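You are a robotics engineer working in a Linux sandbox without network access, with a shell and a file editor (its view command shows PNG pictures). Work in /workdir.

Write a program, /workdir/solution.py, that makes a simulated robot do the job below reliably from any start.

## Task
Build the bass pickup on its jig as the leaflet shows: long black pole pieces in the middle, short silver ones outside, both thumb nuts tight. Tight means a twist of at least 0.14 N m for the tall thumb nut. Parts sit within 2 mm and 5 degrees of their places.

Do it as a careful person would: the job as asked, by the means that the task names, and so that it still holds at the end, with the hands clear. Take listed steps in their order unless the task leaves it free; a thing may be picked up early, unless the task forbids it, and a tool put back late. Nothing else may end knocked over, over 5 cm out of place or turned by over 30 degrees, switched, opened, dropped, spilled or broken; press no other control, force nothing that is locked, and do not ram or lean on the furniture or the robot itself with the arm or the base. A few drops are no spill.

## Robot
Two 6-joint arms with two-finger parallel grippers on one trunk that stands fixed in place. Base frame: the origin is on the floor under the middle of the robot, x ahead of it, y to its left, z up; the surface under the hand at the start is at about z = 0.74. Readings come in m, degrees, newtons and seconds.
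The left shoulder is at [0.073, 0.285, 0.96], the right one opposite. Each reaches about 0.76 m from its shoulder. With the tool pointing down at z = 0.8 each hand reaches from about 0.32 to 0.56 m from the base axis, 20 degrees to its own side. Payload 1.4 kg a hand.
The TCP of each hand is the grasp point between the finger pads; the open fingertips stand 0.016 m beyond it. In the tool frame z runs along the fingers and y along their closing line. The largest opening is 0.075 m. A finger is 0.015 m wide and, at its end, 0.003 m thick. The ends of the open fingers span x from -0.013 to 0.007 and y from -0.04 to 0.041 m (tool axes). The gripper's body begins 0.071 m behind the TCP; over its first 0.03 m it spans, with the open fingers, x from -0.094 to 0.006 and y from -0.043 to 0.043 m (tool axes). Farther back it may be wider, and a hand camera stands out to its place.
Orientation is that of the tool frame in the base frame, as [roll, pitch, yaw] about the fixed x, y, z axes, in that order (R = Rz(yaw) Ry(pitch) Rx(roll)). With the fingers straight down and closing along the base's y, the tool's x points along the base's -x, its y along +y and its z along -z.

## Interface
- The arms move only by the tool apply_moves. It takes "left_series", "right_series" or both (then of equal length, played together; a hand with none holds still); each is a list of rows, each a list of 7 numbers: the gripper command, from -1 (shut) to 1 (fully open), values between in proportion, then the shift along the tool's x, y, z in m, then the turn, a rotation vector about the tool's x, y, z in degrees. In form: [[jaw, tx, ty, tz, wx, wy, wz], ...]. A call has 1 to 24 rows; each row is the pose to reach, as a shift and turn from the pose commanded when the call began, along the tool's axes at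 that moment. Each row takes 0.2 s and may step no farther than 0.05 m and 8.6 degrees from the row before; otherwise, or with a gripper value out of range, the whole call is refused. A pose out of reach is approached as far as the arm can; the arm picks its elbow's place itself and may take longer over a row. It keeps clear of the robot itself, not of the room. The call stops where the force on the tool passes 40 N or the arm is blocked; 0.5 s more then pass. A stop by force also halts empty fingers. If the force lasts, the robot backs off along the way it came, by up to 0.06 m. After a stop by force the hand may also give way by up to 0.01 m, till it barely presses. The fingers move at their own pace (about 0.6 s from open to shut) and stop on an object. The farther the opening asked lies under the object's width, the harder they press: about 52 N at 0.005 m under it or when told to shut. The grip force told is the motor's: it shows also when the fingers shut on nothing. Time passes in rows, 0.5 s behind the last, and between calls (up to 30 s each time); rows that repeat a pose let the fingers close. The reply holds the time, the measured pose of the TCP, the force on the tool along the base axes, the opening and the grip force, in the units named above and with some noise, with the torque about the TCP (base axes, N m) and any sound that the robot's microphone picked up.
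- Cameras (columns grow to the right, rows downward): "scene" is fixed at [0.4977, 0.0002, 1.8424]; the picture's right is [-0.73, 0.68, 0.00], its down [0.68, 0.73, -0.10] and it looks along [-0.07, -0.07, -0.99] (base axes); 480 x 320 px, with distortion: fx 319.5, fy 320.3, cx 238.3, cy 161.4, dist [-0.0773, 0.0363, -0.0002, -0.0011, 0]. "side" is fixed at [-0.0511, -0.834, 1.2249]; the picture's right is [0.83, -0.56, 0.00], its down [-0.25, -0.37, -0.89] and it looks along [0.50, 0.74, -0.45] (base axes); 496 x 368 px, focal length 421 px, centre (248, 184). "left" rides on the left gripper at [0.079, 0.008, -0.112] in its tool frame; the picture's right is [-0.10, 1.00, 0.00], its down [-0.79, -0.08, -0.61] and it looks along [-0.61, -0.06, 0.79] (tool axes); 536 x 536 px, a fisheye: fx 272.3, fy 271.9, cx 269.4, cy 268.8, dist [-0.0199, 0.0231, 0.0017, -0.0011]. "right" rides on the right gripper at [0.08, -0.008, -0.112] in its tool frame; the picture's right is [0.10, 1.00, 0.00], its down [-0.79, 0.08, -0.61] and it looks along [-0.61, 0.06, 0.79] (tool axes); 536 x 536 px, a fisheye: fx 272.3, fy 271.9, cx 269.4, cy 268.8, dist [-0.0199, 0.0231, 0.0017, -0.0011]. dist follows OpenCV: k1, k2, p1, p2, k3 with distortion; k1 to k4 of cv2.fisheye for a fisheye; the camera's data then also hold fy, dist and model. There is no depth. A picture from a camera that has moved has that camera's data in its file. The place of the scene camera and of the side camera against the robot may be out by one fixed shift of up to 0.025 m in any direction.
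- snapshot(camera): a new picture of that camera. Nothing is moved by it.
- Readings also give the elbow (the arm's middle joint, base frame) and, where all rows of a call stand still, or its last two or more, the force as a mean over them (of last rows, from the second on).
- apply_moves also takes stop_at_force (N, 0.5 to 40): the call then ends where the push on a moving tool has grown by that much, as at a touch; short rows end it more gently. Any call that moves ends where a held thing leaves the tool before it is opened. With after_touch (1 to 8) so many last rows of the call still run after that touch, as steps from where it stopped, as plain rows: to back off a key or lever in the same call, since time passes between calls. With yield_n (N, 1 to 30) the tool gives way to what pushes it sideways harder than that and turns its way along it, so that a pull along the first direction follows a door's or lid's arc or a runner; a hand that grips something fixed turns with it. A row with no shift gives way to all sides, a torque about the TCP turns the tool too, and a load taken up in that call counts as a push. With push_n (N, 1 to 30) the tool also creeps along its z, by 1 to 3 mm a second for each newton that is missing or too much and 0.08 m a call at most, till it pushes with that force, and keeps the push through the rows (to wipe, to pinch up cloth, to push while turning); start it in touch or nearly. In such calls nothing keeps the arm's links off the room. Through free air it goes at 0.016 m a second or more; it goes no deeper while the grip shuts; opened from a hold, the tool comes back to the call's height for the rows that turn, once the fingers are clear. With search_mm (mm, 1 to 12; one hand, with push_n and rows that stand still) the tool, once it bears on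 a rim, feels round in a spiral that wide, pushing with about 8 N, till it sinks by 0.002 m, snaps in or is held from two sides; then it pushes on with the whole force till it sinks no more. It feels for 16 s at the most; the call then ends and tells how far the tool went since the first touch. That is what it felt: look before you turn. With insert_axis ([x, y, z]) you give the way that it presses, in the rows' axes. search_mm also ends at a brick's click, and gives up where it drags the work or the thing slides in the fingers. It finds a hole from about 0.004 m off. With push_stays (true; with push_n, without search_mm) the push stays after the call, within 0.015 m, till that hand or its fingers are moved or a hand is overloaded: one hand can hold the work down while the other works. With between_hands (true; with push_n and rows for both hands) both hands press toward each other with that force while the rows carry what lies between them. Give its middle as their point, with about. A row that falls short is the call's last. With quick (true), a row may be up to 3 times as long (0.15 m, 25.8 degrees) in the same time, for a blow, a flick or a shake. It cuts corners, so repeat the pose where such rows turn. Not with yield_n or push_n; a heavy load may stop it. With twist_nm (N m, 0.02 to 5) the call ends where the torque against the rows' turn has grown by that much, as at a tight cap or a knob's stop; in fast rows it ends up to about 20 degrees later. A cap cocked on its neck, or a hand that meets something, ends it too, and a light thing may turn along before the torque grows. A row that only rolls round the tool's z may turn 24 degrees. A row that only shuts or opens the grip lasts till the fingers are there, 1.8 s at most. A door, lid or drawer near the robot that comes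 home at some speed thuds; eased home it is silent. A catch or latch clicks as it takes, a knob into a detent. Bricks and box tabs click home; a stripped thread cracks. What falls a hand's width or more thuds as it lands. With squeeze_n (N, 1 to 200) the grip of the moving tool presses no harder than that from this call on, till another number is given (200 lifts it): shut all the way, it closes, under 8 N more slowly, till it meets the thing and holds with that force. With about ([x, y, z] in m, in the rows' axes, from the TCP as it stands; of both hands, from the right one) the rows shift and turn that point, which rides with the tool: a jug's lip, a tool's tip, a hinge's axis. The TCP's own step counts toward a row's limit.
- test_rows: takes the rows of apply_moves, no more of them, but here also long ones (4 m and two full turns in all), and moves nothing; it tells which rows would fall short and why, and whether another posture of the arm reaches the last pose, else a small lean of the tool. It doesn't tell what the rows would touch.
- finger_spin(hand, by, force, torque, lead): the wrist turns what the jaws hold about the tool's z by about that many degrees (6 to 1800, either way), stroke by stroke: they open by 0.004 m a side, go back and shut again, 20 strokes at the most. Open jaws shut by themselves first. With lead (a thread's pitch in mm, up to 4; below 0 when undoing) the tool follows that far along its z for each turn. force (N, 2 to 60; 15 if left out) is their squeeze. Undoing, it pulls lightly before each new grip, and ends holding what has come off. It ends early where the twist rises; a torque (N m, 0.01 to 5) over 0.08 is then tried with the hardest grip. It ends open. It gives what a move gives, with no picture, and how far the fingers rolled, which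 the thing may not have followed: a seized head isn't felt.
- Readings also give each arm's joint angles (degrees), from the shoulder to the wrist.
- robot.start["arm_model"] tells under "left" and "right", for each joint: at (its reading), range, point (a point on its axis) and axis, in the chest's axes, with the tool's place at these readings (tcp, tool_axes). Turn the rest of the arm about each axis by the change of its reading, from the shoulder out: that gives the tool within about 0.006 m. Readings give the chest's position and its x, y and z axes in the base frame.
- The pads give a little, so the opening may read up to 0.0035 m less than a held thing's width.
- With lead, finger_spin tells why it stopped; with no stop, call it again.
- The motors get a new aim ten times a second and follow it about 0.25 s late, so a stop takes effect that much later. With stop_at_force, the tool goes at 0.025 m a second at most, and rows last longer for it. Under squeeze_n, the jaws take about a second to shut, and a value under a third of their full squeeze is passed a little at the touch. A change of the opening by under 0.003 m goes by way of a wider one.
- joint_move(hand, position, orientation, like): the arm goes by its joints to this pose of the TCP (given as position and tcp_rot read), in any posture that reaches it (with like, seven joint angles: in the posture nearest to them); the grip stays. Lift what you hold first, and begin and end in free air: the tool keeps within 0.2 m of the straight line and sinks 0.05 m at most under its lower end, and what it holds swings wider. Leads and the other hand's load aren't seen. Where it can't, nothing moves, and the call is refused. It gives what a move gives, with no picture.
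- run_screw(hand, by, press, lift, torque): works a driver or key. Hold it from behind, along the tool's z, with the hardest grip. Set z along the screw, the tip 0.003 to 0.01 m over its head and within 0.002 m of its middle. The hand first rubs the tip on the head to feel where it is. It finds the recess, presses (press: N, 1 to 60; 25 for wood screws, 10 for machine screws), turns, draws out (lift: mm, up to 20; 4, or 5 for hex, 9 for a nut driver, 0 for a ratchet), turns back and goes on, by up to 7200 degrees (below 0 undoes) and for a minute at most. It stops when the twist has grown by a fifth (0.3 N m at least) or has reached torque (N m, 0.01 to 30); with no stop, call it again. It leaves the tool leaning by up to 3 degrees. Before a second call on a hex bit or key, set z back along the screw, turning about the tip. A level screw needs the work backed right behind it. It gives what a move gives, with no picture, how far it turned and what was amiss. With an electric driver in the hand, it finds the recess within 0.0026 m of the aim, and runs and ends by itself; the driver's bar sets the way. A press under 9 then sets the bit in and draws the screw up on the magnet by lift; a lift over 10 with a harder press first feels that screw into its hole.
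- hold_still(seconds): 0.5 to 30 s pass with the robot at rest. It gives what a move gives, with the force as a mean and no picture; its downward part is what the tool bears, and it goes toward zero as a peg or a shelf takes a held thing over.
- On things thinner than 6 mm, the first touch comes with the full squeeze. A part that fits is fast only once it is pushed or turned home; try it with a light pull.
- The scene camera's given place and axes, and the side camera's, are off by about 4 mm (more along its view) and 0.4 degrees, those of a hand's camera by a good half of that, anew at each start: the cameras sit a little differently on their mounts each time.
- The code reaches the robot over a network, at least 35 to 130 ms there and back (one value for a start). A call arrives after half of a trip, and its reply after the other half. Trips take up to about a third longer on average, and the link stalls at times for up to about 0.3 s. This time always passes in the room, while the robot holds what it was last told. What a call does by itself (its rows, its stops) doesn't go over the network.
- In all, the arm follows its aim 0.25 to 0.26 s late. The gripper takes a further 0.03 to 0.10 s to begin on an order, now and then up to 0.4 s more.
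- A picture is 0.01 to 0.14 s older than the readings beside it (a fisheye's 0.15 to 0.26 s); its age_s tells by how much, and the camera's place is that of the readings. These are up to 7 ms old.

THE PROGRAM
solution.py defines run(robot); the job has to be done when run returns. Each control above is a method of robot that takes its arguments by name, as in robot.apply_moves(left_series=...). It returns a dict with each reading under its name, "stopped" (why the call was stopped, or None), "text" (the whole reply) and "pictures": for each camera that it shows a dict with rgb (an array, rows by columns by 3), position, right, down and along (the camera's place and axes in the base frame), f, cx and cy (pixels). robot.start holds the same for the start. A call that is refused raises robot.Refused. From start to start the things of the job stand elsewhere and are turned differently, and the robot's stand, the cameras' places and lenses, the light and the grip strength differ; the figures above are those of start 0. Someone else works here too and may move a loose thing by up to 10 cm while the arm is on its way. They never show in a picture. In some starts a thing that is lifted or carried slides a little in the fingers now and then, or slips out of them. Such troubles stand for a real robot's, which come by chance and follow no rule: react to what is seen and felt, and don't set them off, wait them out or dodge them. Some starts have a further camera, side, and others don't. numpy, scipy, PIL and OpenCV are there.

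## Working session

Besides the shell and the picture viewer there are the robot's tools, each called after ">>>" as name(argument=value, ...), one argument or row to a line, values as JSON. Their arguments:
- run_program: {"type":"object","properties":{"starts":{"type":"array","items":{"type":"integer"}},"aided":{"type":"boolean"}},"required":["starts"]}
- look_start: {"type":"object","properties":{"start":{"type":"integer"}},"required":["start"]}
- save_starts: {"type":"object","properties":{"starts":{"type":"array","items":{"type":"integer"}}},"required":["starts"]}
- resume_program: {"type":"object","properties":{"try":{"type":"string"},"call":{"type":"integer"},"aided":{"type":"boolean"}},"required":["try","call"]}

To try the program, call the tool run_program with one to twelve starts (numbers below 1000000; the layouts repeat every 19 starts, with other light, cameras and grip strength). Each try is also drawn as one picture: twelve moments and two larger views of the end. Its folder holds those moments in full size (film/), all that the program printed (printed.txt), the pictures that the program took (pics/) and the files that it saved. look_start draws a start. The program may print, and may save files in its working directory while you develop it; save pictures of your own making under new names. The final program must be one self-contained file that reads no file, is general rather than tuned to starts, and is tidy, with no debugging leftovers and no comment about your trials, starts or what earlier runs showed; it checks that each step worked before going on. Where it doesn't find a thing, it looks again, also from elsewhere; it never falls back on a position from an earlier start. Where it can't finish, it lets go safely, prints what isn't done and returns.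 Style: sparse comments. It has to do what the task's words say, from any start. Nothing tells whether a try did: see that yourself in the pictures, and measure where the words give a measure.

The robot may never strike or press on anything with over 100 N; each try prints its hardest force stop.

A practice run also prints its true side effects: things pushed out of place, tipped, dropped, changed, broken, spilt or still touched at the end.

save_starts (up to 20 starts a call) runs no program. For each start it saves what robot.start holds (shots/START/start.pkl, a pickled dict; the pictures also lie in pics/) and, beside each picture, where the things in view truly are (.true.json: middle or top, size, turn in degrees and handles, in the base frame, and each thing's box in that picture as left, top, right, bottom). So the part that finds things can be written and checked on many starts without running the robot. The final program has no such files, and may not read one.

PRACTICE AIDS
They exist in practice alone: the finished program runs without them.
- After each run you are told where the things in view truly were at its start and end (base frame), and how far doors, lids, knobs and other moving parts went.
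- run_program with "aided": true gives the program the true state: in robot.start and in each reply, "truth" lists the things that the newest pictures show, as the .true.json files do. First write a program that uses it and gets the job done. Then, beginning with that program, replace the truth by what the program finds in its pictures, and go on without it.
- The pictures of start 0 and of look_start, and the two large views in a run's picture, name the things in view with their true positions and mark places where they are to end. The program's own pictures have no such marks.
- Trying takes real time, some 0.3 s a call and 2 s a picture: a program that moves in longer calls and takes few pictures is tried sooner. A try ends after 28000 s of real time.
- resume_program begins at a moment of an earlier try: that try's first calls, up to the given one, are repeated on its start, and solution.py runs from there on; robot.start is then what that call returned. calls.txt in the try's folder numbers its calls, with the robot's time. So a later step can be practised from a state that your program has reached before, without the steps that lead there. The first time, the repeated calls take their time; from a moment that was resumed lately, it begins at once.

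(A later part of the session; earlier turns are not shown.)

View /workdir/v/a.png

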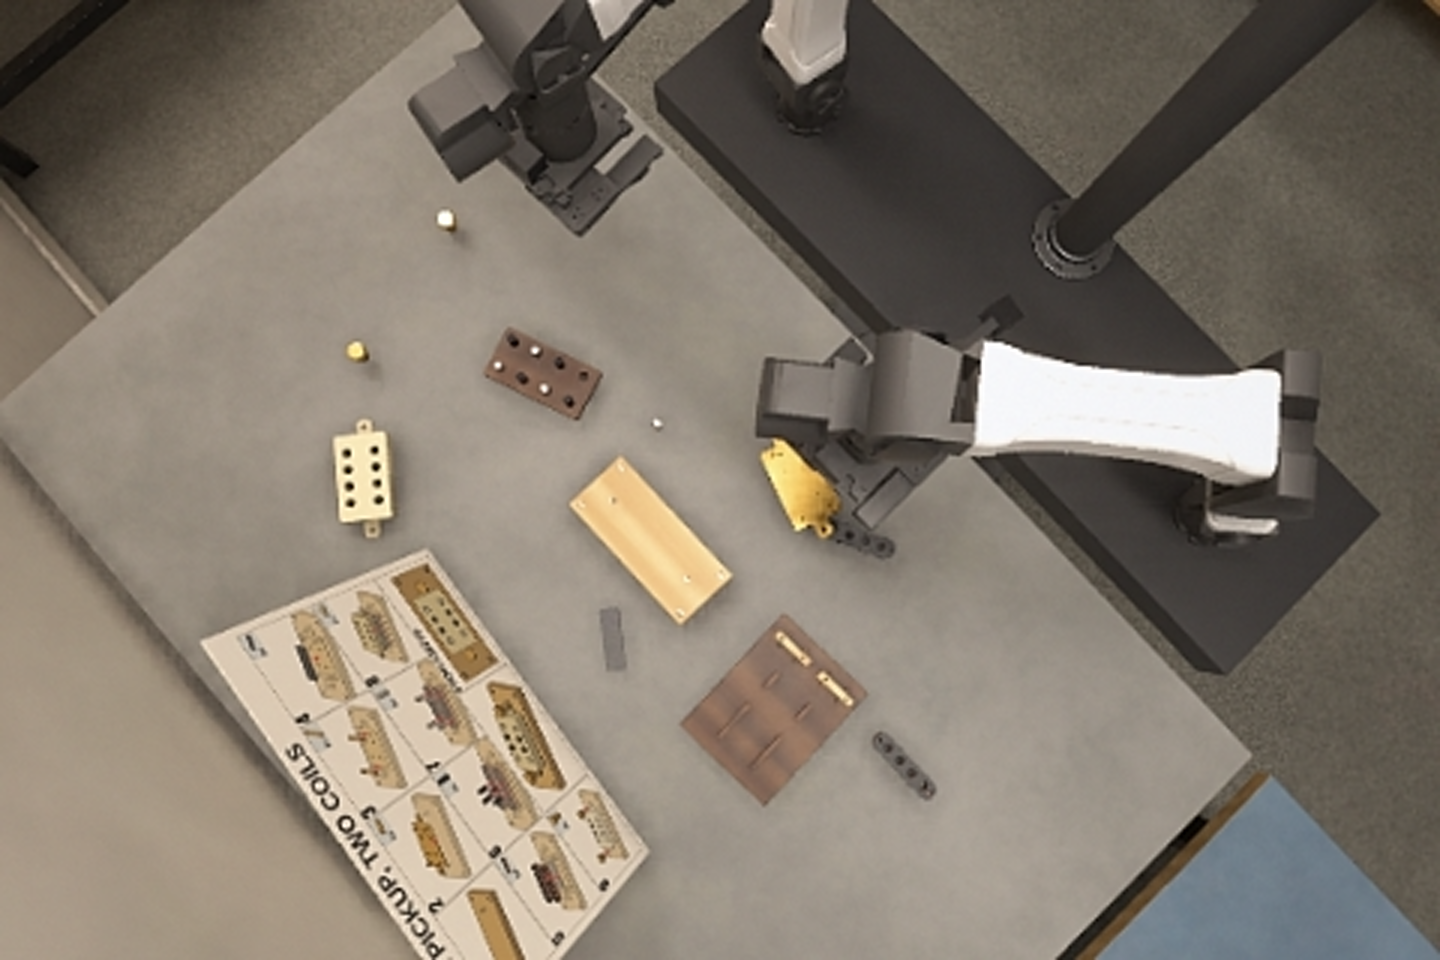

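View /workdir/v/b.png

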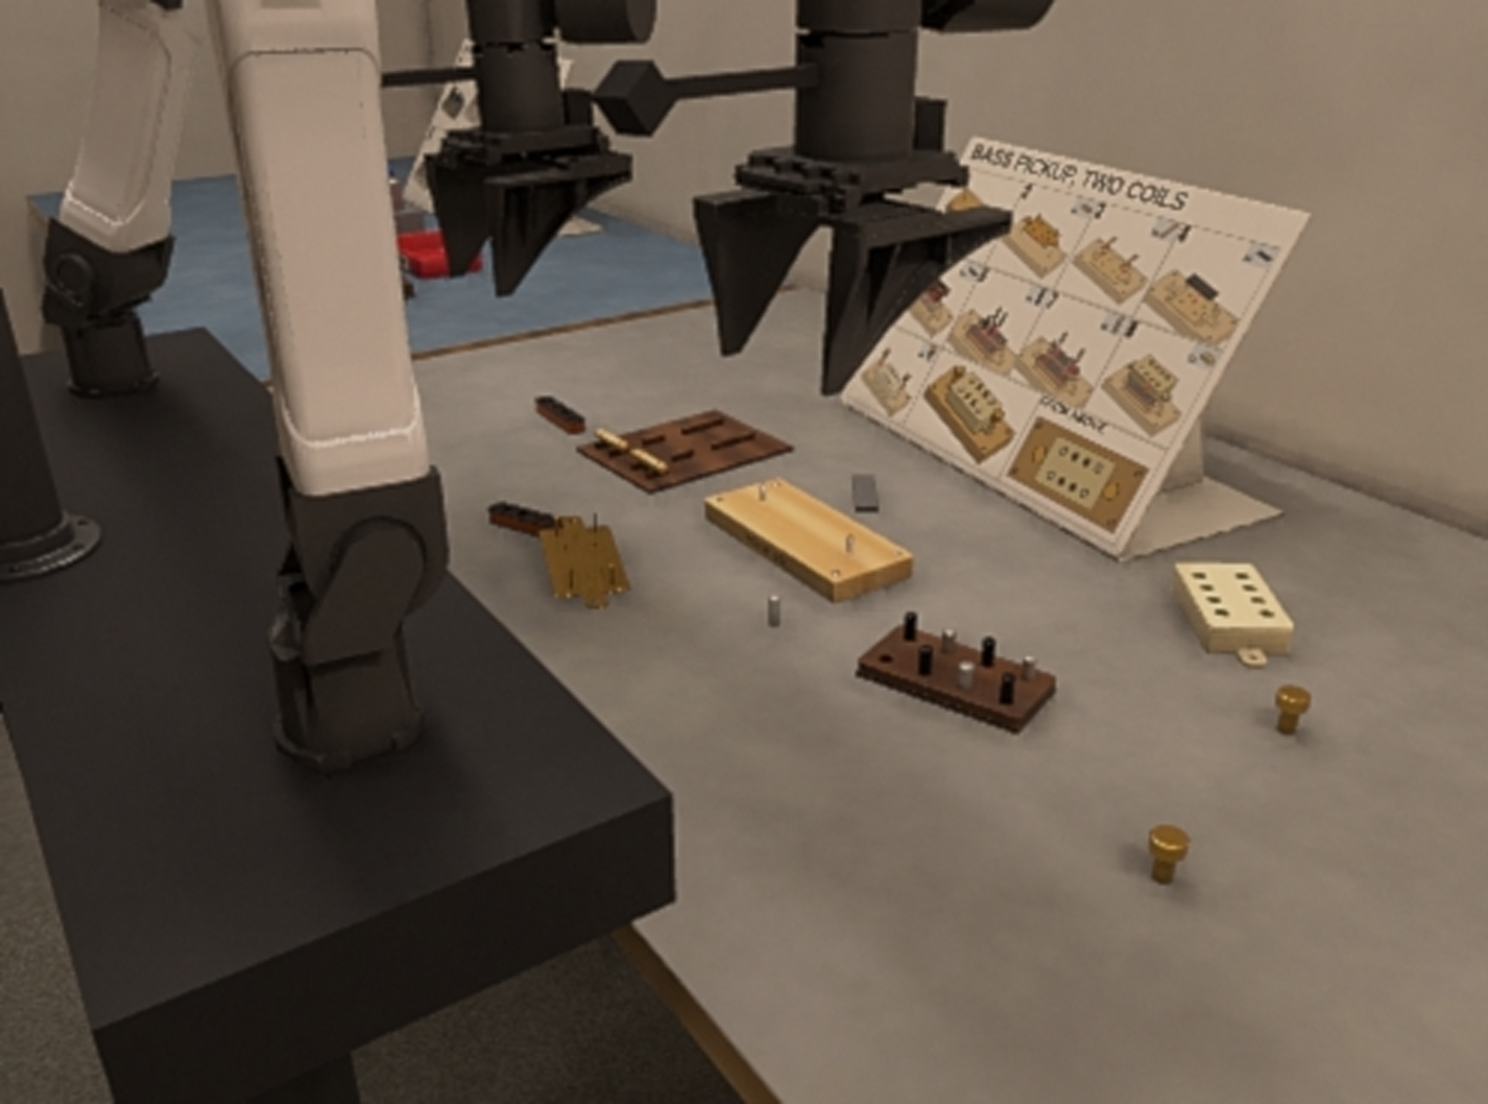

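View /workdir/v/c.png

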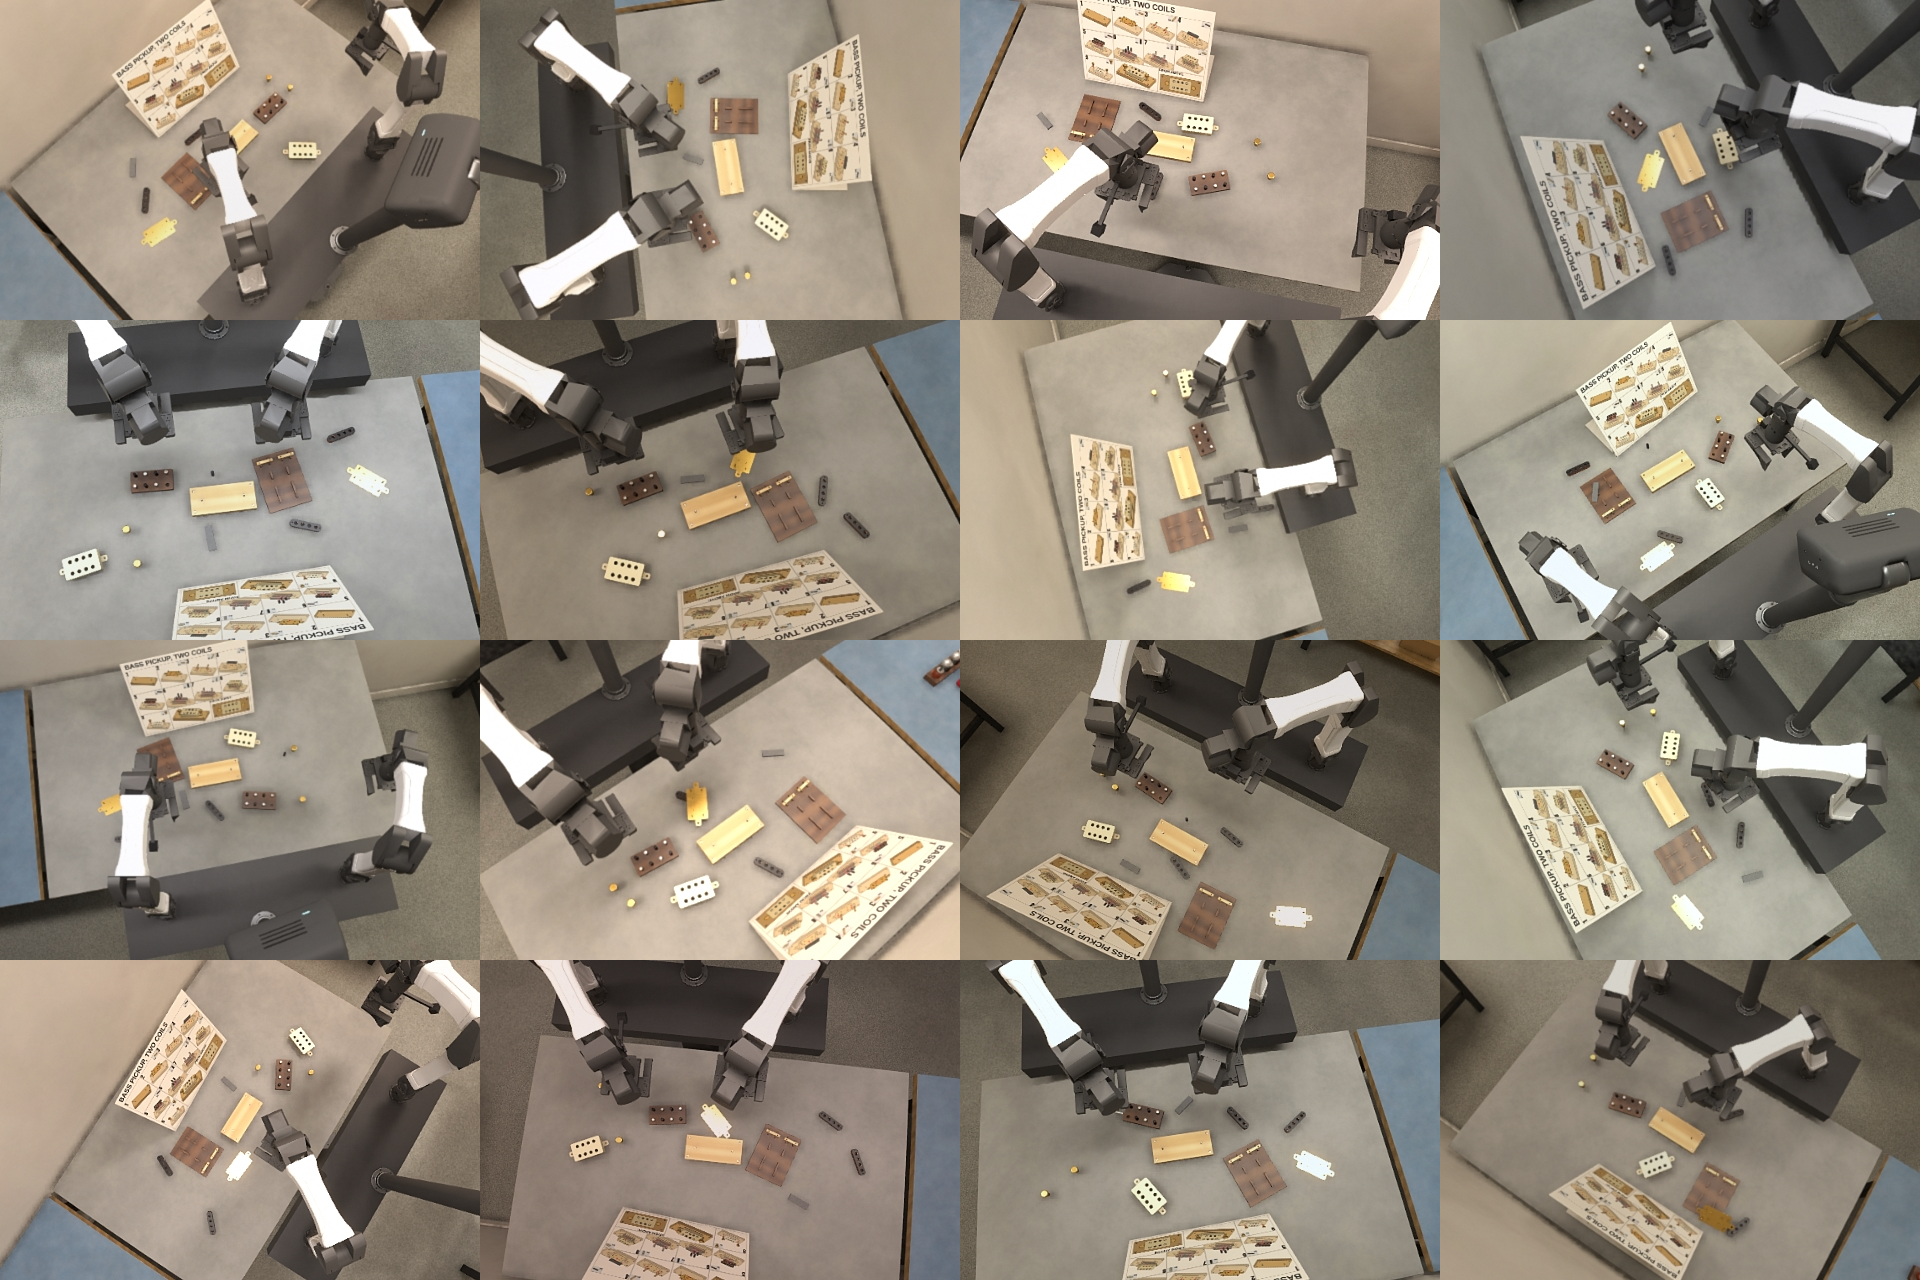

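```bash
cd /workdir; cat > tab.py <<'E'
import json,glob,pickle,numpy as np
for s in range(19):
    T={}
    for f in glob.glob(f'shots/{s}/pics/*.true.json'):
        for t in json.load(open(f))['things']:
            T[(t['name'],tuple(t['centre']))]=t
    d=pickle.load(open(f'shots/{s}/start.pkl','rb'))
    print('start',s, 'scene',d['pictures']['scene']['position'], d['pictures']['scene']['f'], list(d['pictures']), d['left_position'], d['right_position'], d['chest position'], d['pictures']['left']['f'],d['pictures']['left']['rgb'].shape)
    for k in sorted(T):
        t=T[k]
        if 'pole' in t['name'] and abs(t['foot_top_z'][0]-0.745)<0.0015 and t['tilt']==0: continue
        print('   ',t['name'][:18].ljust(18),t['centre'],t['yaw'],t['tilt'],t['foot_top_z'][0], {k:v for k,v in t.items() if k not in('name','centre','size','yaw','tilt','foot_top_z','box')} or '')
E
python3 tab.py
```

```text
start 0 scene [4.9770e-01 2.0000e-04 1.8424e+00] 319.5 ['scene', 'right', 'left', 'side'] [0.2721, -0.0004, 0.9945] [0.2839, -0.3446, 1.024] [-0.0001, -0.0, 0.9599] 272.3 (536, 536, 3)
    ferrite bar        [0.607, -0.028, 0.743] -126.0 0 0.74 
    maple spacer       [0.462, 0.18, 0.757] 3.0 0 0.754 
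    maple spacer       [0.466, 0.116, 0.757] 3.0 0 0.754 
    pickup base plate  [0.33, -0.014, 0.757] 71.0 7 0.739 
    pickup coil        [0.328, 0.077, 0.746] -64.0 0 0.74 
    pickup coil        [0.464, 0.296, 0.746] -90.0 0 0.74 
    pickup shell       [0.69, -0.354, 0.751] 54.0 0 0.74 
    short pole piece   [0.405, -0.171, 0.752] -15.0 0 0.74 
    tall thumb nut     [0.423, -0.515, 0.754] -147.0 0 0.74 
start 1 scene [0.0811 0.3584 2.0914] 396.2 ['scene', 'right', 'left', 'side'] [0.3066, 0.1291, 0.9682] [0.246, -0.4824, 0.9663] [-0.0, 0.0001, 0.9599] 272.3 (536, 536, 3)
    ferrite bar        [0.653, 0.276, 0.743] 135.0 0 0.74 
    maple spacer       [0.404, 0.136, 0.757] 0.0 0 0.754 
    maple spacer       [0.404, 0.201, 0.757] 0.0 0 0.754 
    pickup base plate  [0.419, 0.369, 0.749] -103.0 0 0.74 
    pickup coil        [0.53, 0.326, 0.746] -48.0 0 0.74 
    pickup coil        [0.573, 0.041, 0.746] 85.0 0 0.74 
    pickup shell       [0.251, -0.178, 0.751] -138.0 0 0.74 
    tall thumb nut     [0.533, -0.316, 0.754] -18.0 0 0.74 
start 2 scene [ 0.4407 -0.2167  1.8156] 315.5 ['scene', 'right', 'left', 'side'] [0.2704, 0.0439, 0.9685] [0.2832, -0.1764, 1.0074] [-0.0002, 0.0, 0.9599] 272.3 (536, 536, 3)
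    ferrite bar        [0.387, 0.016, 0.743] 153.0 0 0.74 
    maple spacer       [0.483, 0.126, 0.757] -9.0 0 0.754 
    maple spacer       [0.494, 0.19, 0.757] -9.0 0 0.754 
    pickup base plate  [0.36, 0.251, 0.759] -98.0 17 0.739 
    pickup coil        [0.34, 0.265, 0.746] -105.0 0 0.74 
    pickup coil        [0.484, 0.31, 0.746] 23.0 0 0.74 
    pickup shell       [0.611, -0.241, 0.751] -45.0 0 0.74 
    tall thumb nut     [0.46, -0.397, 0.754] -59.0 0 0.74 
start 3 scene [ 0.1679 -0.048   1.8431] 358.8 ['scene', 'right', 'left', 'side'] [0.3028, 0.1383, 0.9683] [0.2792, -0.4402, 0.9999] [0.0001, -0.0002, 0.96] 272.3 (536, 536, 3)
    ferrite bar        [0.566, 0.537, 0.743] -127.0 0 0.74 
    maple spacer       [0.535, 0.34, 0.757] -2.0 0 0.754 
    maple spacer       [0.537, 0.405, 0.757] -2.0 0 0.754 
    pickup base plate  [0.433, 0.447, 0.749] 55.0 0 0.74 
    pickup coil        [0.416, 0.12, 0.746] -8.0 0 0.74 
    pickup coil        [0.662, 0.195, 0.746] 62.0 0 0.74 
    pickup shell       [0.641, 0.03, 0.751] 93.0 0 0.74 
    tall thumb nut     [0.509, -0.225, 0.754] -174.0 0 0.74 
start 4 scene [0.5453 0.1686 1.7387] 320.4 ['scene', 'right', 'left', 'side'] [0.2711, 0.0419, 0.9682] [0.3146, -0.2373, 1.0258] [0.0, -0.0, 0.96] 272.3 (536, 536, 3)
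    ferrite bar        [0.325, -0.111, 0.743] 38.0 0 0.74 
    maple spacer       [0.437, 0.142, 0.757] 0.0 0 0.754 
    maple spacer       [0.437, 0.207, 0.757] 0.0 0 0.754 
    pickup base plate  [0.559, -0.023, 0.749] 48.0 0 0.74 
    pickup coil        [0.353, 0.247, 0.746] 63.0 0 0.74 
    pickup coil        [0.618, 0.246, 0.746] 83.0 0 0.74 
    pickup parts board [0.5, 0.175, 0.747] -90.0 0 0.74 
    pickup shell       [0.317, 0.009, 0.751] -100.0 0 0.74 
    pole piece rack    [0.563, -0.204, 0.746] -66.0 0 0.74 
    tall thumb nut     [0.405, -0.4, 0.754] -66.0 0 0.74 
    tall thumb nut     [0.45, -0.349, 0.754] -12.0 0 0.74 
start 5 scene [ 0.6996 -0.0323  1.8731] 398.7 ['scene', 'right', 'left', 'side'] [0.3096, 0.1226, 0.9681] [0.2837, -0.1755, 1.0176] [-0.0, -0.0, 0.9601] 272.3 (536, 536, 3)
    ferrite bar        [0.556, -0.078, 0.743] -175.0 0 0.74 
    long pole piece    [0.373, -0.052, 0.754] -10.0 0 0.74 
    maple spacer       [0.344, 0.166, 0.757] 10.0 0 0.754 
    maple spacer       [0.356, 0.102, 0.757] 10.0 0 0.754 
    pickup base plate  [0.443, 0.399, 0.749] 52.0 0 0.74 
    pickup coil        [0.294, 0.345, 0.746] 105.0 0 0.74 
    pickup coil        [0.553, 0.192, 0.746] 71.0 0 0.74 
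    pickup shell       [0.59, -0.433, 0.751] -78.0 0 0.74 
    tall thumb nut     [0.604, -0.28, 0.754] 31.0 0 0.74 
start 6 scene [0.6569 0.0641 1.7833] 366.1 ['scene', 'right', 'left', 'side'] [0.3169, 0.2344, 0.9669] [0.2644, -0.0707, 0.9676] [0.0001, -0.0001, 0.96] 272.3 (536, 536, 3)
    ferrite bar        [0.351, 0.084, 0.743] 75.0 0 0.74 
    maple spacer       [0.451, 0.329, 0.757] 6.0 0 0.754 
    maple spacer       [0.457, 0.264, 0.757] 6.0 0 0.754 
    pickup base plate  [0.337, 0.252, 0.749] -39.0 0 0.74 
    pickup coil        [0.516, 0.427, 0.746] 151.0 0 0.74 
    pickup coil        [0.643, 0.476, 0.746] 22.0 0 0.74 
    pickup shell       [0.537, -0.174, 0.751] -122.0 0 0.74 
    tall thumb nut     [0.291, -0.205, 0.754] -128.0 0 0.74 
start 7 scene [0.4589 0.3618 2.2169] 398.9 ['scene', 'right', 'left', 'side'] [0.2865, 0.2703, 0.9948] [0.2692, -0.0422, 0.9688] [-0.0001, 0.0001, 0.96] 272.3 (536, 536, 3)
    ferrite bar        [0.316, 0.37, 0.743] -7.0 0 0.74 
    maple spacer       [0.433, 0.351, 0.757] 2.0 0 0.754 
    maple spacer       [0.436, 0.286, 0.757] 2.0 0 0.754 
    pickup base plate  [0.587, 0.491, 0.749] -24.0 0 0.74 
    pickup coil        [0.212, 0.325, 0.746] -7.0 0 0.74 
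    pickup coil        [0.718, 0.471, 0.746] 9.0 0 0.74 
    pickup shell       [0.348, -0.206, 0.751] -92.0 0 0.74 
    tall thumb nut     [0.415, -0.268, 0.754] 121.0 0 0.74 
start 8 scene [0.0127 0.2664 2.0697] 398.9 ['scene', 'right', 'left', 'side'] [0.2944, 0.4097, 0.964] [0.3003, -0.2511, 1.017] [0.0001, -0.0, 0.9602] 272.3 (536, 536, 3)
    ferrite bar        [0.621, 0.228, 0.757] 144.0 15 0.746 
    long pole piece    [0.675, -0.022, 0.754] -24.0 0 0.74 
    maple spacer       [0.529, 0.227, 0.757] 2.0 0 0.754 
    maple spacer       [0.531, 0.162, 0.757] 2.0 0 0.754 
    pickup base plate  [0.311, 0.167, 0.749] 93.0 0 0.74 
    pickup coil        [0.343, 0.096, 0.746] 39.0 0 0.74 
    pickup coil        [0.74, 0.236, 0.746] 84.0 0 0.74 
    pickup shell       [0.395, -0.105, 0.751] -179.0 0 0.74 
    tall thumb nut     [0.623, -0.305, 0.754] 143.0 0 0.74 
start 9 scene [0.096  0.0714 2.1656] 398.9 ['scene', 'right', 'left', 'side'] [0.3101, 0.2455, 1.0223] [0.2902, -0.4224, 0.9669] [-0.0001, 0.0, 0.9598] 272.3 (536, 536, 3)
    ferrite bar        [0.426, 0.195, 0.743] 7.0 0 0.74 
    long pole piece    [0.525, -0.196, 0.754] 33.0 0 0.74 
    maple spacer       [0.508, 0.281, 0.757] 11.0 0 0.754 
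    maple spacer       [0.521, 0.217, 0.757] 11.0 0 0.754 
    pickup base plate  [0.459, 0.443, 0.749] -77.0 0 0.74 
    pickup coil        [0.324, 0.416, 0.746] -94.0 0 0.74 
    pickup coil        [0.366, 0.093, 0.746] -148.0 0 0.74 
    pickup shell       [0.612, -0.053, 0.751] 69.0 0 0.74 
    tall thumb nut     [0.346, -0.222, 0.754] -65.0 0 0.74 
start 10 scene [ 0.6951 -0.1625  1.7149] 341.6 ['scene', 'right', 'left', 'side'] [0.2733, 0.0127, 0.9689] [0.3426, -0.2401, 0.9679] [-0.0001, 0.0001, 0.96] 272.3 (536, 536, 3)
    ferrite bar        [0.371, 0.289, 0.743] -123.0 0 0.74 
    maple spacer       [0.515, 0.285, 0.757] 6.0 0 0.754 
    maple spacer       [0.522, 0.22, 0.757] 6.0 0 0.754 
    pickup base plate  [0.368, -0.003, 0.762] 148.0 0 0.753 
    pickup coil        [0.341, -0.009, 0.747] -147.0 0 0.74 
    pickup coil        [0.639, 0.048, 0.746] 24.0 0 0.74 
    pickup shell       [0.57, -0.156, 0.751] -107.0 0 0.74 
    tall thumb nut     [0.431, -0.325, 0.754] -138.0 0 0.74 
start 11 scene [0.618  0.1509 1.8122] 313.4 ['scene', 'right', 'left', 'side'] [0.2549, 0.1035, 1.0224] [0.3447, -0.1913, 0.9681] [0.0, 0.0001, 0.96] 272.3 (536, 536, 3)
    ferrite bar        [0.65, -0.083, 0.743] -89.0 0 0.74 
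    long pole piece    [0.419, 0.005, 0.754] -9.0 0 0.74 
    maple spacer       [0.594, 0.245, 0.757] 3.0 0 0.754 
    maple spacer       [0.597, 0.18, 0.757] 3.0 0 0.754 
    pickup base plate  [0.533, 0.456, 0.749] 113.0 0 0.74 
    pickup coil        [0.398, 0.168, 0.746] 78.0 0 0.74 
    pickup coil        [0.572, 0.065, 0.746] -113.0 0 0.74 
    pickup shell       [0.602, -0.234, 0.751] -75.0 0 0.74 
    tall thumb nut     [0.42, -0.339, 0.754] 50.0 0 0.74 
start 12 scene [0.548  0.2034 1.7581] 295.2 ['scene', 'right', 'left', 'side'] [0.2644, 0.0647, 0.9686] [0.3492, -0.2997, 0.9677] [-0.0001, 0.0001, 0.96] 272.3 (536, 536, 3)
    ferrite bar        [0.333, 0.341, 0.743] -16.0 0 0.74 
    maple spacer       [0.423, 0.196, 0.757] 2.0 0 0.754 
    maple spacer       [0.425, 0.131, 0.757] 2.0 0 0.754 
    pickup base plate  [0.575, 0.326, 0.749] 100.0 0 0.74 
    pickup coil        [0.293, 0.205, 0.746] -128.0 0 0.74 
    pickup coil        [0.314, 0.028, 0.746] -101.0 0 0.74 
    pickup shell       [0.337, -0.191, 0.751] -128.0 0 0.74 
    tall thumb nut     [0.443, -0.355, 0.754] -5.0 0 0.74 
start 13 scene [0.4534 0.1631 1.8659] 283.5 ['scene', 'right', 'left', 'side'] [0.3136, 0.1104, 0.9672] [0.2623, -0.4655, 0.9655] [-0.0001, -0.0001, 0.9603] 272.3 (536, 536, 3)
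    ferrite bar        [0.616, -0.017, 0.743] -9.0 0 0.74 
    maple spacer       [0.515, 0.244, 0.757] 0.0 0 0.754 
    maple spacer       [0.515, 0.309, 0.757] 0.0 0 0.754 
    pickup base plate  [0.408, 0.235, 0.749] -95.0 0 0.74 
    pickup coil        [0.382, 0.476, 0.746] -47.0 0 0.74 
    pickup coil        [0.653, 0.389, 0.746] 156.0 0 0.74 
    pickup shell       [0.461, -0.321, 0.751] 158.0 0 0.74 
    tall thumb nut     [0.364, -0.227, 0.754] -53.0 0 0.74 
start 14 scene [0.5373 0.1518 1.8939] 343.7 ['scene', 'right', 'left', 'side'] [0.2869, 0.1707, 1.0026] [0.309, -0.1218, 0.9678] [-0.0, 0.0001, 0.9599] 272.3 (536, 536, 3)
    ferrite bar        [0.641, 0.414, 0.743] 66.0 0 0.74 
    maple spacer       [0.427, 0.308, 0.757] -19.0 0 0.754 
    maple spacer       [0.448, 0.37, 0.757] -19.0 0 0.754 
    pickup base plate  [0.404, 0.117, 0.749] -136.0 0 0.74 
    pickup coil        [0.365, 0.5, 0.746] 59.0 0 0.74 
    pickup coil        [0.492, 0.602, 0.746] -156.0 0 0.74 
    pickup shell       [0.541, -0.295, 0.751] -66.0 0 0.74 
    tall thumb nut     [0.329, -0.275, 0.754] 25.0 0 0.74 
start 15 scene [0.6823 0.0302 1.8101] 341.5 ['scene', 'right', 'left', 'side'] [0.3079, 0.127, 1.0085] [0.2992, -0.147, 0.9684] [-0.0001, 0.0001, 0.9599] 272.3 (536, 536, 3)
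    ferrite bar        [0.311, 0.045, 0.743] 129.0 0 0.74 
    maple spacer       [0.492, 0.238, 0.757] 20.0 0 0.754 
    maple spacer       [0.514, 0.177, 0.757] 20.0 0 0.754 
    pickup base plate  [0.569, 0.419, 0.749] -125.0 0 0.74 
    pickup coil        [0.382, 0.21, 0.746] 33.0 0 0.74 
    pickup coil        [0.424, 0.391, 0.746] 124.0 0 0.74 
    pickup shell       [0.585, -0.098, 0.751] -146.0 0 0.74 
    short pole piece   [0.306, -0.165, 0.745] -20.0 90 0.739 
    tall thumb nut     [0.474, -0.314, 0.754] 66.0 0 0.74 
start 16 scene [0.7443 0.1912 2.1098] 398.9 ['scene', 'right', 'left', 'side'] [0.322, 0.0933, 0.9679] [0.3319, -0.2117, 0.9894] [0.0, 0.0001, 0.96] 272.3 (536, 536, 3)
    ferrite bar        [0.336, -0.03, 0.743] -165.0 0 0.74 
    maple spacer       [0.504, 0.265, 0.757] 3.0 0 0.754 
    maple spacer       [0.507, 0.2, 0.757] 3.0 0 0.754 
    pickup base plate  [0.636, 0.289, 0.763] -85.0 21 0.741 
    pickup coil        [0.298, 0.152, 0.746] -39.0 0 0.74 
    pickup coil        [0.615, 0.369, 0.746] -19.0 0 0.74 
    pickup shell       [0.591, 0.025, 0.751] 145.0 0 0.74 
    tall thumb nut     [0.389, -0.38, 0.754] 34.0 0 0.74 
start 17 scene [ 0.7662 -0.2001  2.1036] 398.9 ['scene', 'right', 'left', 'side'] [0.2731, 0.0154, 0.9688] [0.3077, -0.2467, 1.0035] [0.0001, -0.0003, 0.96] 272.3 (536, 536, 3)
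    ferrite bar        [0.559, -0.11, 0.743] 56.0 0 0.74 
    maple spacer       [0.437, 0.092, 0.757] 0.0 0 0.754 
    maple spacer       [0.437, 0.157, 0.757] 0.0 0 0.754 
    pickup base plate  [0.599, 0.046, 0.753] -93.0 8 0.74 
    pickup coil        [0.267, 0.072, 0.746] -172.0 0 0.74 
    pickup coil        [0.412, 0.238, 0.746] -8.0 0 0.74 
    pickup shell       [0.565, -0.391, 0.751] -69.0 0 0.74 
    tall thumb nut     [0.269, -0.404, 0.754] -151.0 0 0.74 
start 18 scene [ 0.1027 -0.0559  1.864 ] 398.9 ['scene', 'right', 'left', 'side'] [0.2725, 0.0288, 0.969] [0.3316, -0.2943, 0.9677] [0.0001, 0.0001, 0.9599] 272.3 (536, 536, 3)
    ferrite bar        [0.32, -0.051, 0.743] -34.0 0 0.74 
    maple spacer       [0.372, 0.179, 0.757] 5.0 0 0.754 
    maple spacer       [0.377, 0.114, 0.757] 5.0 0 0.754 
    pickup base plate  [0.546, 0.345, 0.749] 88.0 0 0.74 
    pickup coil        [0.251, 0.13, 0.746] 3.0 0 0.74 
    pickup coil        [0.337, 0.299, 0.746] 178.0 0 0.74 
    pickup shell       [0.564, -0.228, 0.751] -51.0 0 0.74 
    tall thumb nut     [0.623, -0.504, 0.754] 137.0 0 0.74 
```

```bash
cd /workdir; cat > solution.py <<'E'
import numpy as np, pickle, time, os, sys
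from scipy.spatial.transform import Rotation as Rot

def pose(r,h):
    T=np.eye(4); T[:3,:3]=Rot.from_euler('xyz',r[h+'_tcp_rot'],degrees=True).as_matrix(); T[:3,3]=r[h+'_position']; return T
def down(yaw,pitch=0):
    return (Rot.from_euler('z',yaw,degrees=True)*Rot.from_euler('y',-pitch,degrees=True)).as_matrix()@np.diag([-1.,1,-1])
def run(robot):
    log=[]
    st={'r':robot.start}
    print(os.getcwd(), os.listdir('.'), os.cpu_count())
    print([m for m in dir(robot) if not m.startswith('_')])
    def go(h,p,R,jaw=1):
        T=pose(st['r'],h)
        d=T[:3,:3].T@(np.array(p)-T[:3,3]); w=Rot.from_matrix(T[:3,:3].T@R).as_rotvec(degrees=True)
        n=int(max(np.linalg.norm(d)/0.03,np.linalg.norm(w)/7,1))+1
        rows=[[jaw,*(d*(i+1)/n),*(w*(i+1)/n)] for i in range(n)]
        rows=[[float(x) for x in r] for r in rows]
        t=time.time()
        r=robot.apply_moves(**{h+'_series':rows})
        print('go',h,p,time.time()-t,list(r['pictures']),r['text'])
        st['r']=r
        log.append(r)
        return r
    def snap(c):
        t=time.time()
        r=robot.snapshot(camera=c); log.append(r); print('snap',c,time.time()-t,list(r.keys()),r['text']); return r
    go('left',[0.3,0.3,0.97],down(0))
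    go('right',[0.45,-0.1,0.97],down(0))
    snap('right')
    go('right',[0.58,-0.1,0.97],down(10,40))
    snap('right')
    snap('scene')
    pickle.dump(log,open('log.pkl','wb'))
E
```

```text
(no output)
```

>>> run_program(
  starts=[0],
  aided=true,
)

```text
start 0: the program ran to its end; ended at 8 s after 6 calls; force stops 0; side effects: none; picture: runs/003_start0/film.png
truly, at the start (base frame, m): pickup base plate middle [0.33, -0.014, 0.757], turned 71.0 degrees; ferrite bar middle [0.607, -0.028, 0.743], turned -126.0 degrees; maple spacer middle [0.462, 0.18, 0.757], turned 3.0 degrees; pickup coil middle [0.328, 0.077, 0.746], turned -64.0 degrees; maple spacer middle [0.466, 0.116, 0.757], turned 3.0 degrees; pickup coil middle [0.464, 0.296, 0.746], turned -90.0 degrees; short pole piece middle [0.405, -0.171, 0.752], turned -15.0 degrees; long pole piece middle [0.44, -0.298, 0.759], turned -69.0 degrees; long pole piece middle [0.461, -0.354, 0.759], turned -69.0 degrees; short pole piece middle [0.45, -0.326, 0.757], turned -69.0 degrees; short pole piece middle [0.472, -0.286, 0.757], turned -69.0 degrees; long pole piece middle [0.461, -0.258, 0.759], turned -69.0 degrees; long pole piece middle [0.482, -0.314, 0.759], turned -69.0 degrees; short pole piece middle [0.493, -0.342, 0.757], turned -69.0 degrees; pickup shell middle [0.69, -0.354, 0.751], turned 54.0 degrees; tall thumb nut middle [0.423, -0.515, 0.754], turned -147.0 degrees
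truly, at the end (base frame, m): pickup base plate middle [0.33, -0.014, 0.757], turned 71.0 degrees; ferrite bar middle [0.607, -0.028, 0.743], turned -126.0 degrees; maple spacer middle [0.462, 0.18, 0.757], turned 3.0 degrees; pickup coil middle [0.328, 0.077, 0.746], turned -64.0 degrees; maple spacer middle [0.466, 0.116, 0.757], turned 3.0 degrees; pickup coil middle [0.464, 0.296, 0.746], turned -90.0 degrees; short pole piece middle [0.405, -0.171, 0.752], turned -15.0 degrees; long pole piece middle [0.44, -0.298, 0.759], turned -69.0 degrees; long pole piece middle [0.461, -0.354, 0.759], turned -69.0 degrees; short pole piece middle [0.45, -0.326, 0.757], turned -69.0 degrees; short pole piece middle [0.472, -0.286, 0.757], turned -69.0 degrees; long pole piece middle [0.461, -0.258, 0.759], turned -69.0 degrees; long pole piece middle [0.482, -0.314, 0.759], turned -69.0 degrees; short pole piece middle [0.493, -0.342, 0.757], turned -69.0 degrees; pickup shell middle [0.69, -0.354, 0.751], turned 54.0 degrees; tall thumb nut middle [0.423, -0.515, 0.754], turned -147.0 degrees
0.0924, 0.299, 1.2228]
right_position: [0.284, -0.3443, 1.024]
right_tcp_rot: [179.8, 0.3, -179.3]
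right_force: [0.5, 0.5, 1.0]
right_moment: [-0.03, 0.0, 0.01]
right_gripper_width: 0.0752
right_grasp_force: 0.1
right_joint angles: [-9.4, 0.3, 0.0, 94.2, 85.2, 89.8, -10.2]
right_elbow: [0.0817, -0.3025, 1.2247]
left joints allow a turn about the tool's z of: [120.0, -120.0]
chest position: [-0.0001, -0.0, 0.9599]
chest axes: [[1.0, 0.0, 0.0], [0.0, 1.0, 0.0], [0.0, 0.0, 1.0]]
go right [0.45, -0.1, 0.97] 1.7980027198791504 [] time_s: 5.5
left_position: [0.2994, 0.2982, 0.9699]
left_tcp_rot: [179.9, -0.3, -179.8]
left_force: [0.9, 0.3, 0.7]
left_moment: [0.03, 0.0, 0.04]
left_gripper_width: 0.0749
left_grasp_force: 0.0
left_joint angles: [0.4, 2.8, 0.0, 104.1, 73.5, 90.1, 0.6]
left_elbow: [0.0924, 0.299, 1.2228]
right_position: [0.4183, -0.1467, 0.9811]
right_tcp_rot: [179.1, 0.7, -179.7]
right_force: [-1.8, -1.1, -0.9]
right_moment: [0.0, -0.02, 0.02]
right_gripper_width: 0.0752
right_grasp_force: 0.0
right_joint angles: [20.7, 37.2, 0.0, 54.8, 87.1, 89.4, 20.3]
right_elbow: [0.2286, -0.2372, 1.1678]
right hand out of reach, approached as far as the arm can: row 10 (row 10: joint 4 at its end (1 is at the shoulder); short by 0.028 m and 0.0 degrees)
right joints allow a turn about the tool's z of: [100.0, -140.0]
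chest position: [-0.0001, -0.0, 0.9599]
chest axes: [[1.0, 0.0, 0.0], [0.0, 1.0, 0.0], [0.0, 0.0, 1.0]]
snap right 2.111842155456543 ['stopped', 'text', 'taken', 'truth', 'pictures'] taken
go right [0.58, -0.1, 0.97] 1.488051176071167 [] time_s: 7.3
left_position: [0.2993, 0.2982, 0.9698]
left_tcp_rot: [179.9, -0.3, -179.8]
left_force: [1.8, -0.2, -0.4]
left_moment: [0.01, 0.02, 0.01]
left_gripper_width: 0.0749
left_grasp_force: 0.0
left_joint angles: [0.4, 2.8, 0.0, 104.1, 73.5, 90.1, 0.6]
left_elbow: [0.0924, 0.299, 1.2228]
right_position: [0.5812, -0.1015, 0.9757]
right_tcp_rot: [179.9, 39.9, -170.6]
right_force: [-1.4, -0.4, 1.0]
right_moment: [0.0, 0.05, 0.0]
right_gripper_width: 0.0752
right_grasp_force: 0.1
right_joint angles: [22.5, 39.8, 0.0, 58.1, 43.0, 98.3, 10.2]
right_elbow: [0.2358, -0.2279, 1.1636]
right joints allow a turn about the tool's z of: [110.0, -130.0]
chest position: [-0.0001, -0.0, 0.9599]
chest axes: [[1.0, 0.0, 0.0], [0.0, 1.0, 0.0], [0.0, 0.0, 1.0]]
snap right 1.8836402893066406 ['stopped', 'text', 'taken', 'truth', 'pictures'] taken
snap scene 0.7870917320251465 ['stopped', 'text', 'taken', 'truth', 'pictures'] taken
```

```bash
cd /workdir; ls -R runs/003_start0; head -5 runs/003_start0/printed.txt; cat runs/003_start0/calls.txt
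```

```text
runs/003_start0:
calls.txt
film
film.png
log.pkl
pics
printed.txt
solution.py

runs/003_start0/film:
00_0s.png
01_0s.png
02_5s.png
03_5s.png
04_5s.png
05_5s.png
06_8s.png
07_8s.png
08_8s.png
09_8s.png
10_8s.png
11_8s.png

runs/003_start0/pics:
000_left.json
000_left.png
000_right.json
000_right.png
000_scene.json
000_scene.png
000_side.json
000_side.png
004_right.json
004_right.png
006_right.json
006_right.png
007_scene.json
007_scene.png
/workdir/runs/003_start0 ['.link', 'solution.py', 'printed.txt', 'pics'] 2
['Refused', 'start']
go left [0.3, 0.3, 0.97] 1.8985443115234375 [] time_s: 2.9
left_position: [0.2995, 0.2977, 0.9699]
left_tcp_rot: [179.9, -0.3, -179.8]
1 2.9 s apply_moves
2 5.5 s apply_moves
3 5.5 s snapshot
4 7.3 s apply_moves
5 7.4 s snapshot
6 7.5 s snapshot
```

View /workdir/runs/003_start0/pics/004_right.png

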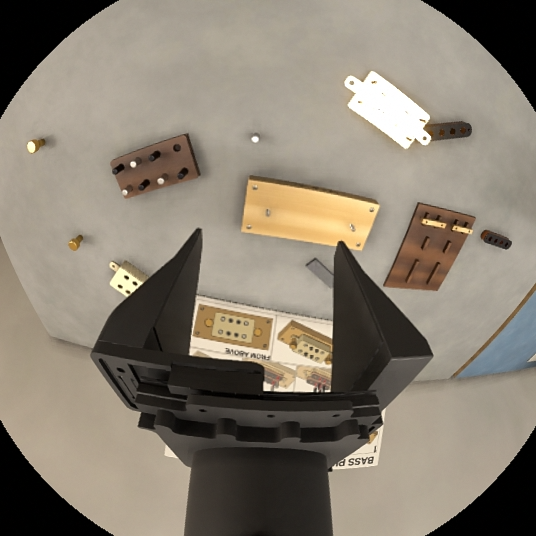

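View /workdir/runs/003_start0/pics/006_right.png

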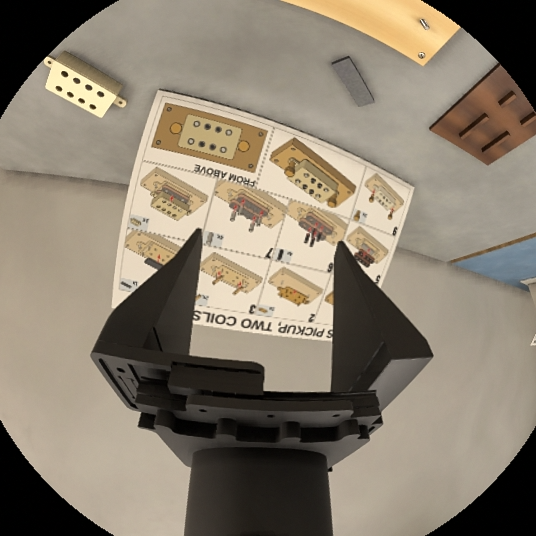

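```bash
cd /workdir; cat > kin_check.py <<'E'
import pickle,numpy as np
from scipy.spatial.transform import Rotation as Rot
np.set_printoptions(precision=4,suppress=True)
def fk(m,q):
    T=np.eye(4); frames=[]
    for i in range(7):
        a=np.array(m['axis'][i]); p=np.array(m['point'][i])
        frames.append((T[:3,:3]@p+T[:3,3],T[:3,:3]@a))
        if np.linalg.norm(a)<.5: continue
        R=Rot.from_rotvec(a/np.linalg.norm(a)*np.radians(q[i]-m['at'][i])).as_matrix()
        E=np.eye(4);E[:3,:3]=R;E[:3,3]=p-R@p
        T=T@E
    M=np.eye(4);M[:3,:3]=np.array(m['tool_axes']).T;M[:3,3]=m['tcp']
    return T@M,frames
for s in (0,1,5):
  d=pickle.load(open(f'shots/{s}/start.pkl','rb'))
  for h in('left','right'):
    T,fr=fk(d['arm_model'][h],[0,0,0,90,0,90,0]);print(h);print(T)
    for p,a in fr: print(p,a)
E
python3 kin_check.py
```

```text
left
[[ 0.     -0.0001  1.      0.5653]
 [ 0.0001  1.      0.0001  0.3001]
 [-1.     -0.     -0.      0.28  ]
 [ 0.      0.      0.      1.    ]]
[ 0.06    0.3    -0.0409] [ 0.  0. -1.]
[0.08 0.3  0.  ] [-0.0001  1.      0.    ]
[0.08 0.3  0.  ] [0. 0. 0.]
[0.08  0.3   0.264] [-0.0001  1.      0.    ]
[0.3249 0.3    0.324 ] [-0.0001  1.      0.    ]
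[0.3989 0.3    0.3636] [-0. -0.  1.]
[0.4342 0.3001 0.324 ] [-1.     -0.0001  0.    ]
right
[[ 0.      0.0001  1.      0.5652]
 [-0.0001  1.     -0.0001 -0.3   ]
 [-1.     -0.0001 -0.      0.28  ]
 [ 0.      0.      0.      1.    ]]
[ 0.06   -0.3    -0.0409] [0. 0. 1.]
[ 0.08 -0.3   0.  ] [0. 1. 0.]
[ 0.08 -0.3   0.  ] [0. 0. 0.]
[ 0.08  -0.3    0.264] [ 0.  1. -0.]
[ 0.3249 -0.2999  0.324 ] [ 0.  1. -0.]
[ 0.3989 -0.3     0.3635] [ 0.0001 -0.     -1.    ]
[ 0.4343 -0.3     0.324 ] [ 1.     -0.0001 -0.    ]
left
[[-0.     -0.      1.      0.5653]
 [ 0.0001  1.      0.      0.3   ]
 [-1.      0.0001  0.      0.28  ]
 [ 0.      0.      0.      1.    ]]
[ 0.06    0.3    -0.0409] [ 0.  0. -1.]
[0.08 0.3  0.  ] [0.     0.9999 0.    ]
[0.08 0.3  0.  ] [0. 0. 0.]
[0.08  0.3   0.264] [ 0.      0.9999 -0.    ]
[0.325 0.3   0.324] [0.     0.9999 0.    ]
[0.399  0.2999 0.3634] [ 0. -0.  1.]
[0.4343 0.3    0.324 ] [-1. -0. -0.]
right
[[ 0.0001 -0.0001  1.      0.5653]
 [-0.      1.      0.0001 -0.3   ]
 [-1.      0.      0.0001  0.2801]
 [ 0.      0.      0.      1.    ]]
[ 0.06   -0.3    -0.0409] [0. 0. 1.]
[ 0.08 -0.3   0.  ] [-0.  1.  0.]
[ 0.08 -0.3   0.  ] [0. 0. 0.]
[ 0.08   -0.2999  0.264 ] [-0.  1.  0.]
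[ 0.325 -0.3    0.324] [-0.  1.  0.]
[ 0.399  -0.3     0.3635] [ 0.0001  0.     -1.    ]
[ 0.4343 -0.3     0.324 ] [1.     0.0001 0.0001]
left
[[-0.0001 -0.0001  1.      0.5653]
 [ 0.      1.     -0.      0.2999]
 [-1.     -0.     -0.0001  0.28  ]
 [ 0.      0.      0.      1.    ]]
[ 0.06    0.3    -0.0409] [ 0.  0. -1.]
[0.08 0.3  0.  ] [0. 1. 0.]
[0.08 0.3  0.  ] [0. 0. 0.]
[0.08   0.2999 0.264 ] [ 0.  1. -0.]
[0.325 0.3   0.324] [ 0.  1. -0.]
[0.399  0.3    0.3634] [ 0.0001 -0.      1.    ]
[0.4344 0.3    0.3239] [-1.      0.      0.0001]
right
[[ 0.0001 -0.0001  1.      0.5652]
 [ 0.      1.      0.0001 -0.2999]
 [-1.     -0.      0.0001  0.2801]
 [ 0.      0.      0.      1.    ]]
[ 0.06   -0.3    -0.0409] [0. 0. 1.]
[ 0.08 -0.3   0.  ] [-0.  1.  0.]
[ 0.08 -0.3   0.  ] [0. 0. 0.]
[ 0.08  -0.3    0.264] [-0.  1. -0.]
[ 0.3249 -0.2999  0.3241] [-0.  1. -0.]
[ 0.399  -0.3     0.3636] [ 0.0001  0.     -1.    ]
[ 0.4342 -0.3     0.3241] [1.     0.0001 0.0001]
```

```bash
cd /workdir; mkdir -p dev; cat > dev/base.py <<'E'
import numpy as np, cv2, json, pickle, glob
from scipy.spatial.transform import Rotation as Rot
np.set_printoptions(precision=4,suppress=True,linewidth=160)
def loadpic(f):
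    c=json.load(open(f.replace('.png','.json'))); c['rgb']=cv2.imread(f)[...,::-1].copy(); return c
def camT(c):
    R=np.array([c['right'],c['down'],c['along']],float).T
    u,_,vt=np.linalg.svd(R); T=np.eye(4);T[:3,:3]=u@vt;T[:3,3]=c['position'];return T
def projc(c,P):
    x,y,z=P[...,0],P[...,1],P[...,2]
    fx=c['f'];fy=c.get('fy',fx);d=c.get('dist',[0]*5)
    if c.get('model')=='fisheye':
        r=np.hypot(x,y)+1e-12; th=np.arctan2(r,z); t2=th*th
        k=th*(1+t2*(d[0]+t2*(d[1]+t2*(d[2]+t2*d[3]))))/r
        u,v=x*k,y*k
    else:
        a,b=x/z,y/z;r2=a*a+b*b;k=1+r2*(d[0]+r2*(d[1]+r2*d[4]))
        u=a*k+2*d[2]*a*b+d[3]*(r2+2*a*a);v=b*k+d[2]*(r2+2*b*b)+2*d[3]*a*b
    return np.stack([fx*u+c['cx'],fy*v+c['cy']],-1)
def proj(c,P,T=None):
    T=camT(c) if T is None else T
    return projc(c,(np.asarray(P,float)-T[:3,3])@T[:3,:3])
def ortho(c,z,x0,x1,y0,y1,res,T=None):
    xs=np.arange(x1,x0,-res);ys=np.arange(y1,y0,-res)
    X,Y=np.meshgrid(xs,ys,indexing='ij');uv=proj(c,np.stack([X,Y,X*0+z],-1),T).astype(np.float32)
    return cv2.remap(c['rgb'],uv[...,0],uv[...,1],cv2.INTER_CUBIC)
def save(f,im): cv2.imwrite(f,np.ascontiguousarray(im[...,::-1]))
def grid(ims,cols):
    h=max(i.shape[0] for i in ims); w=max(i.shape[1] for i in ims)
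    rows=(len(ims)+cols-1)//cols
    M=np.zeros((rows*h,cols*w,3),np.uint8)
    for k,i in enumerate(ims): M[k//cols*h:k//cols*h+i.shape[0],k%cols*w:k%cols*w+i.shape[1]]=i
    return M
E
cat > dev/o1.py <<'E'
from base import *
ims=[]
for s in range(19):
    c=loadpic(f'../shots/{s}/pics/000_scene.png')
    im=ortho(c,0.755,0.15,0.9,-0.6,0.7,0.0027)
    for by in(-.3,.3):
        cv2.circle(im,(int((0.7-by)/.0027),int((.9-.06)/.0027)),int(.485/.0027),(255,0,0),1)
        cv2.circle(im,(int((0.7-by)/.0027),int((.9-.06)/.0027)),int(.55/.0027),(0,0,255),1)
    cv2.putText(im,str(s),(5,20),0,.7,(255,255,0),2)
    ims.append(im)
save('../v/a.png',grid(ims,4))
E
cd dev; python3 o1.py
```

```text
(no output)
```

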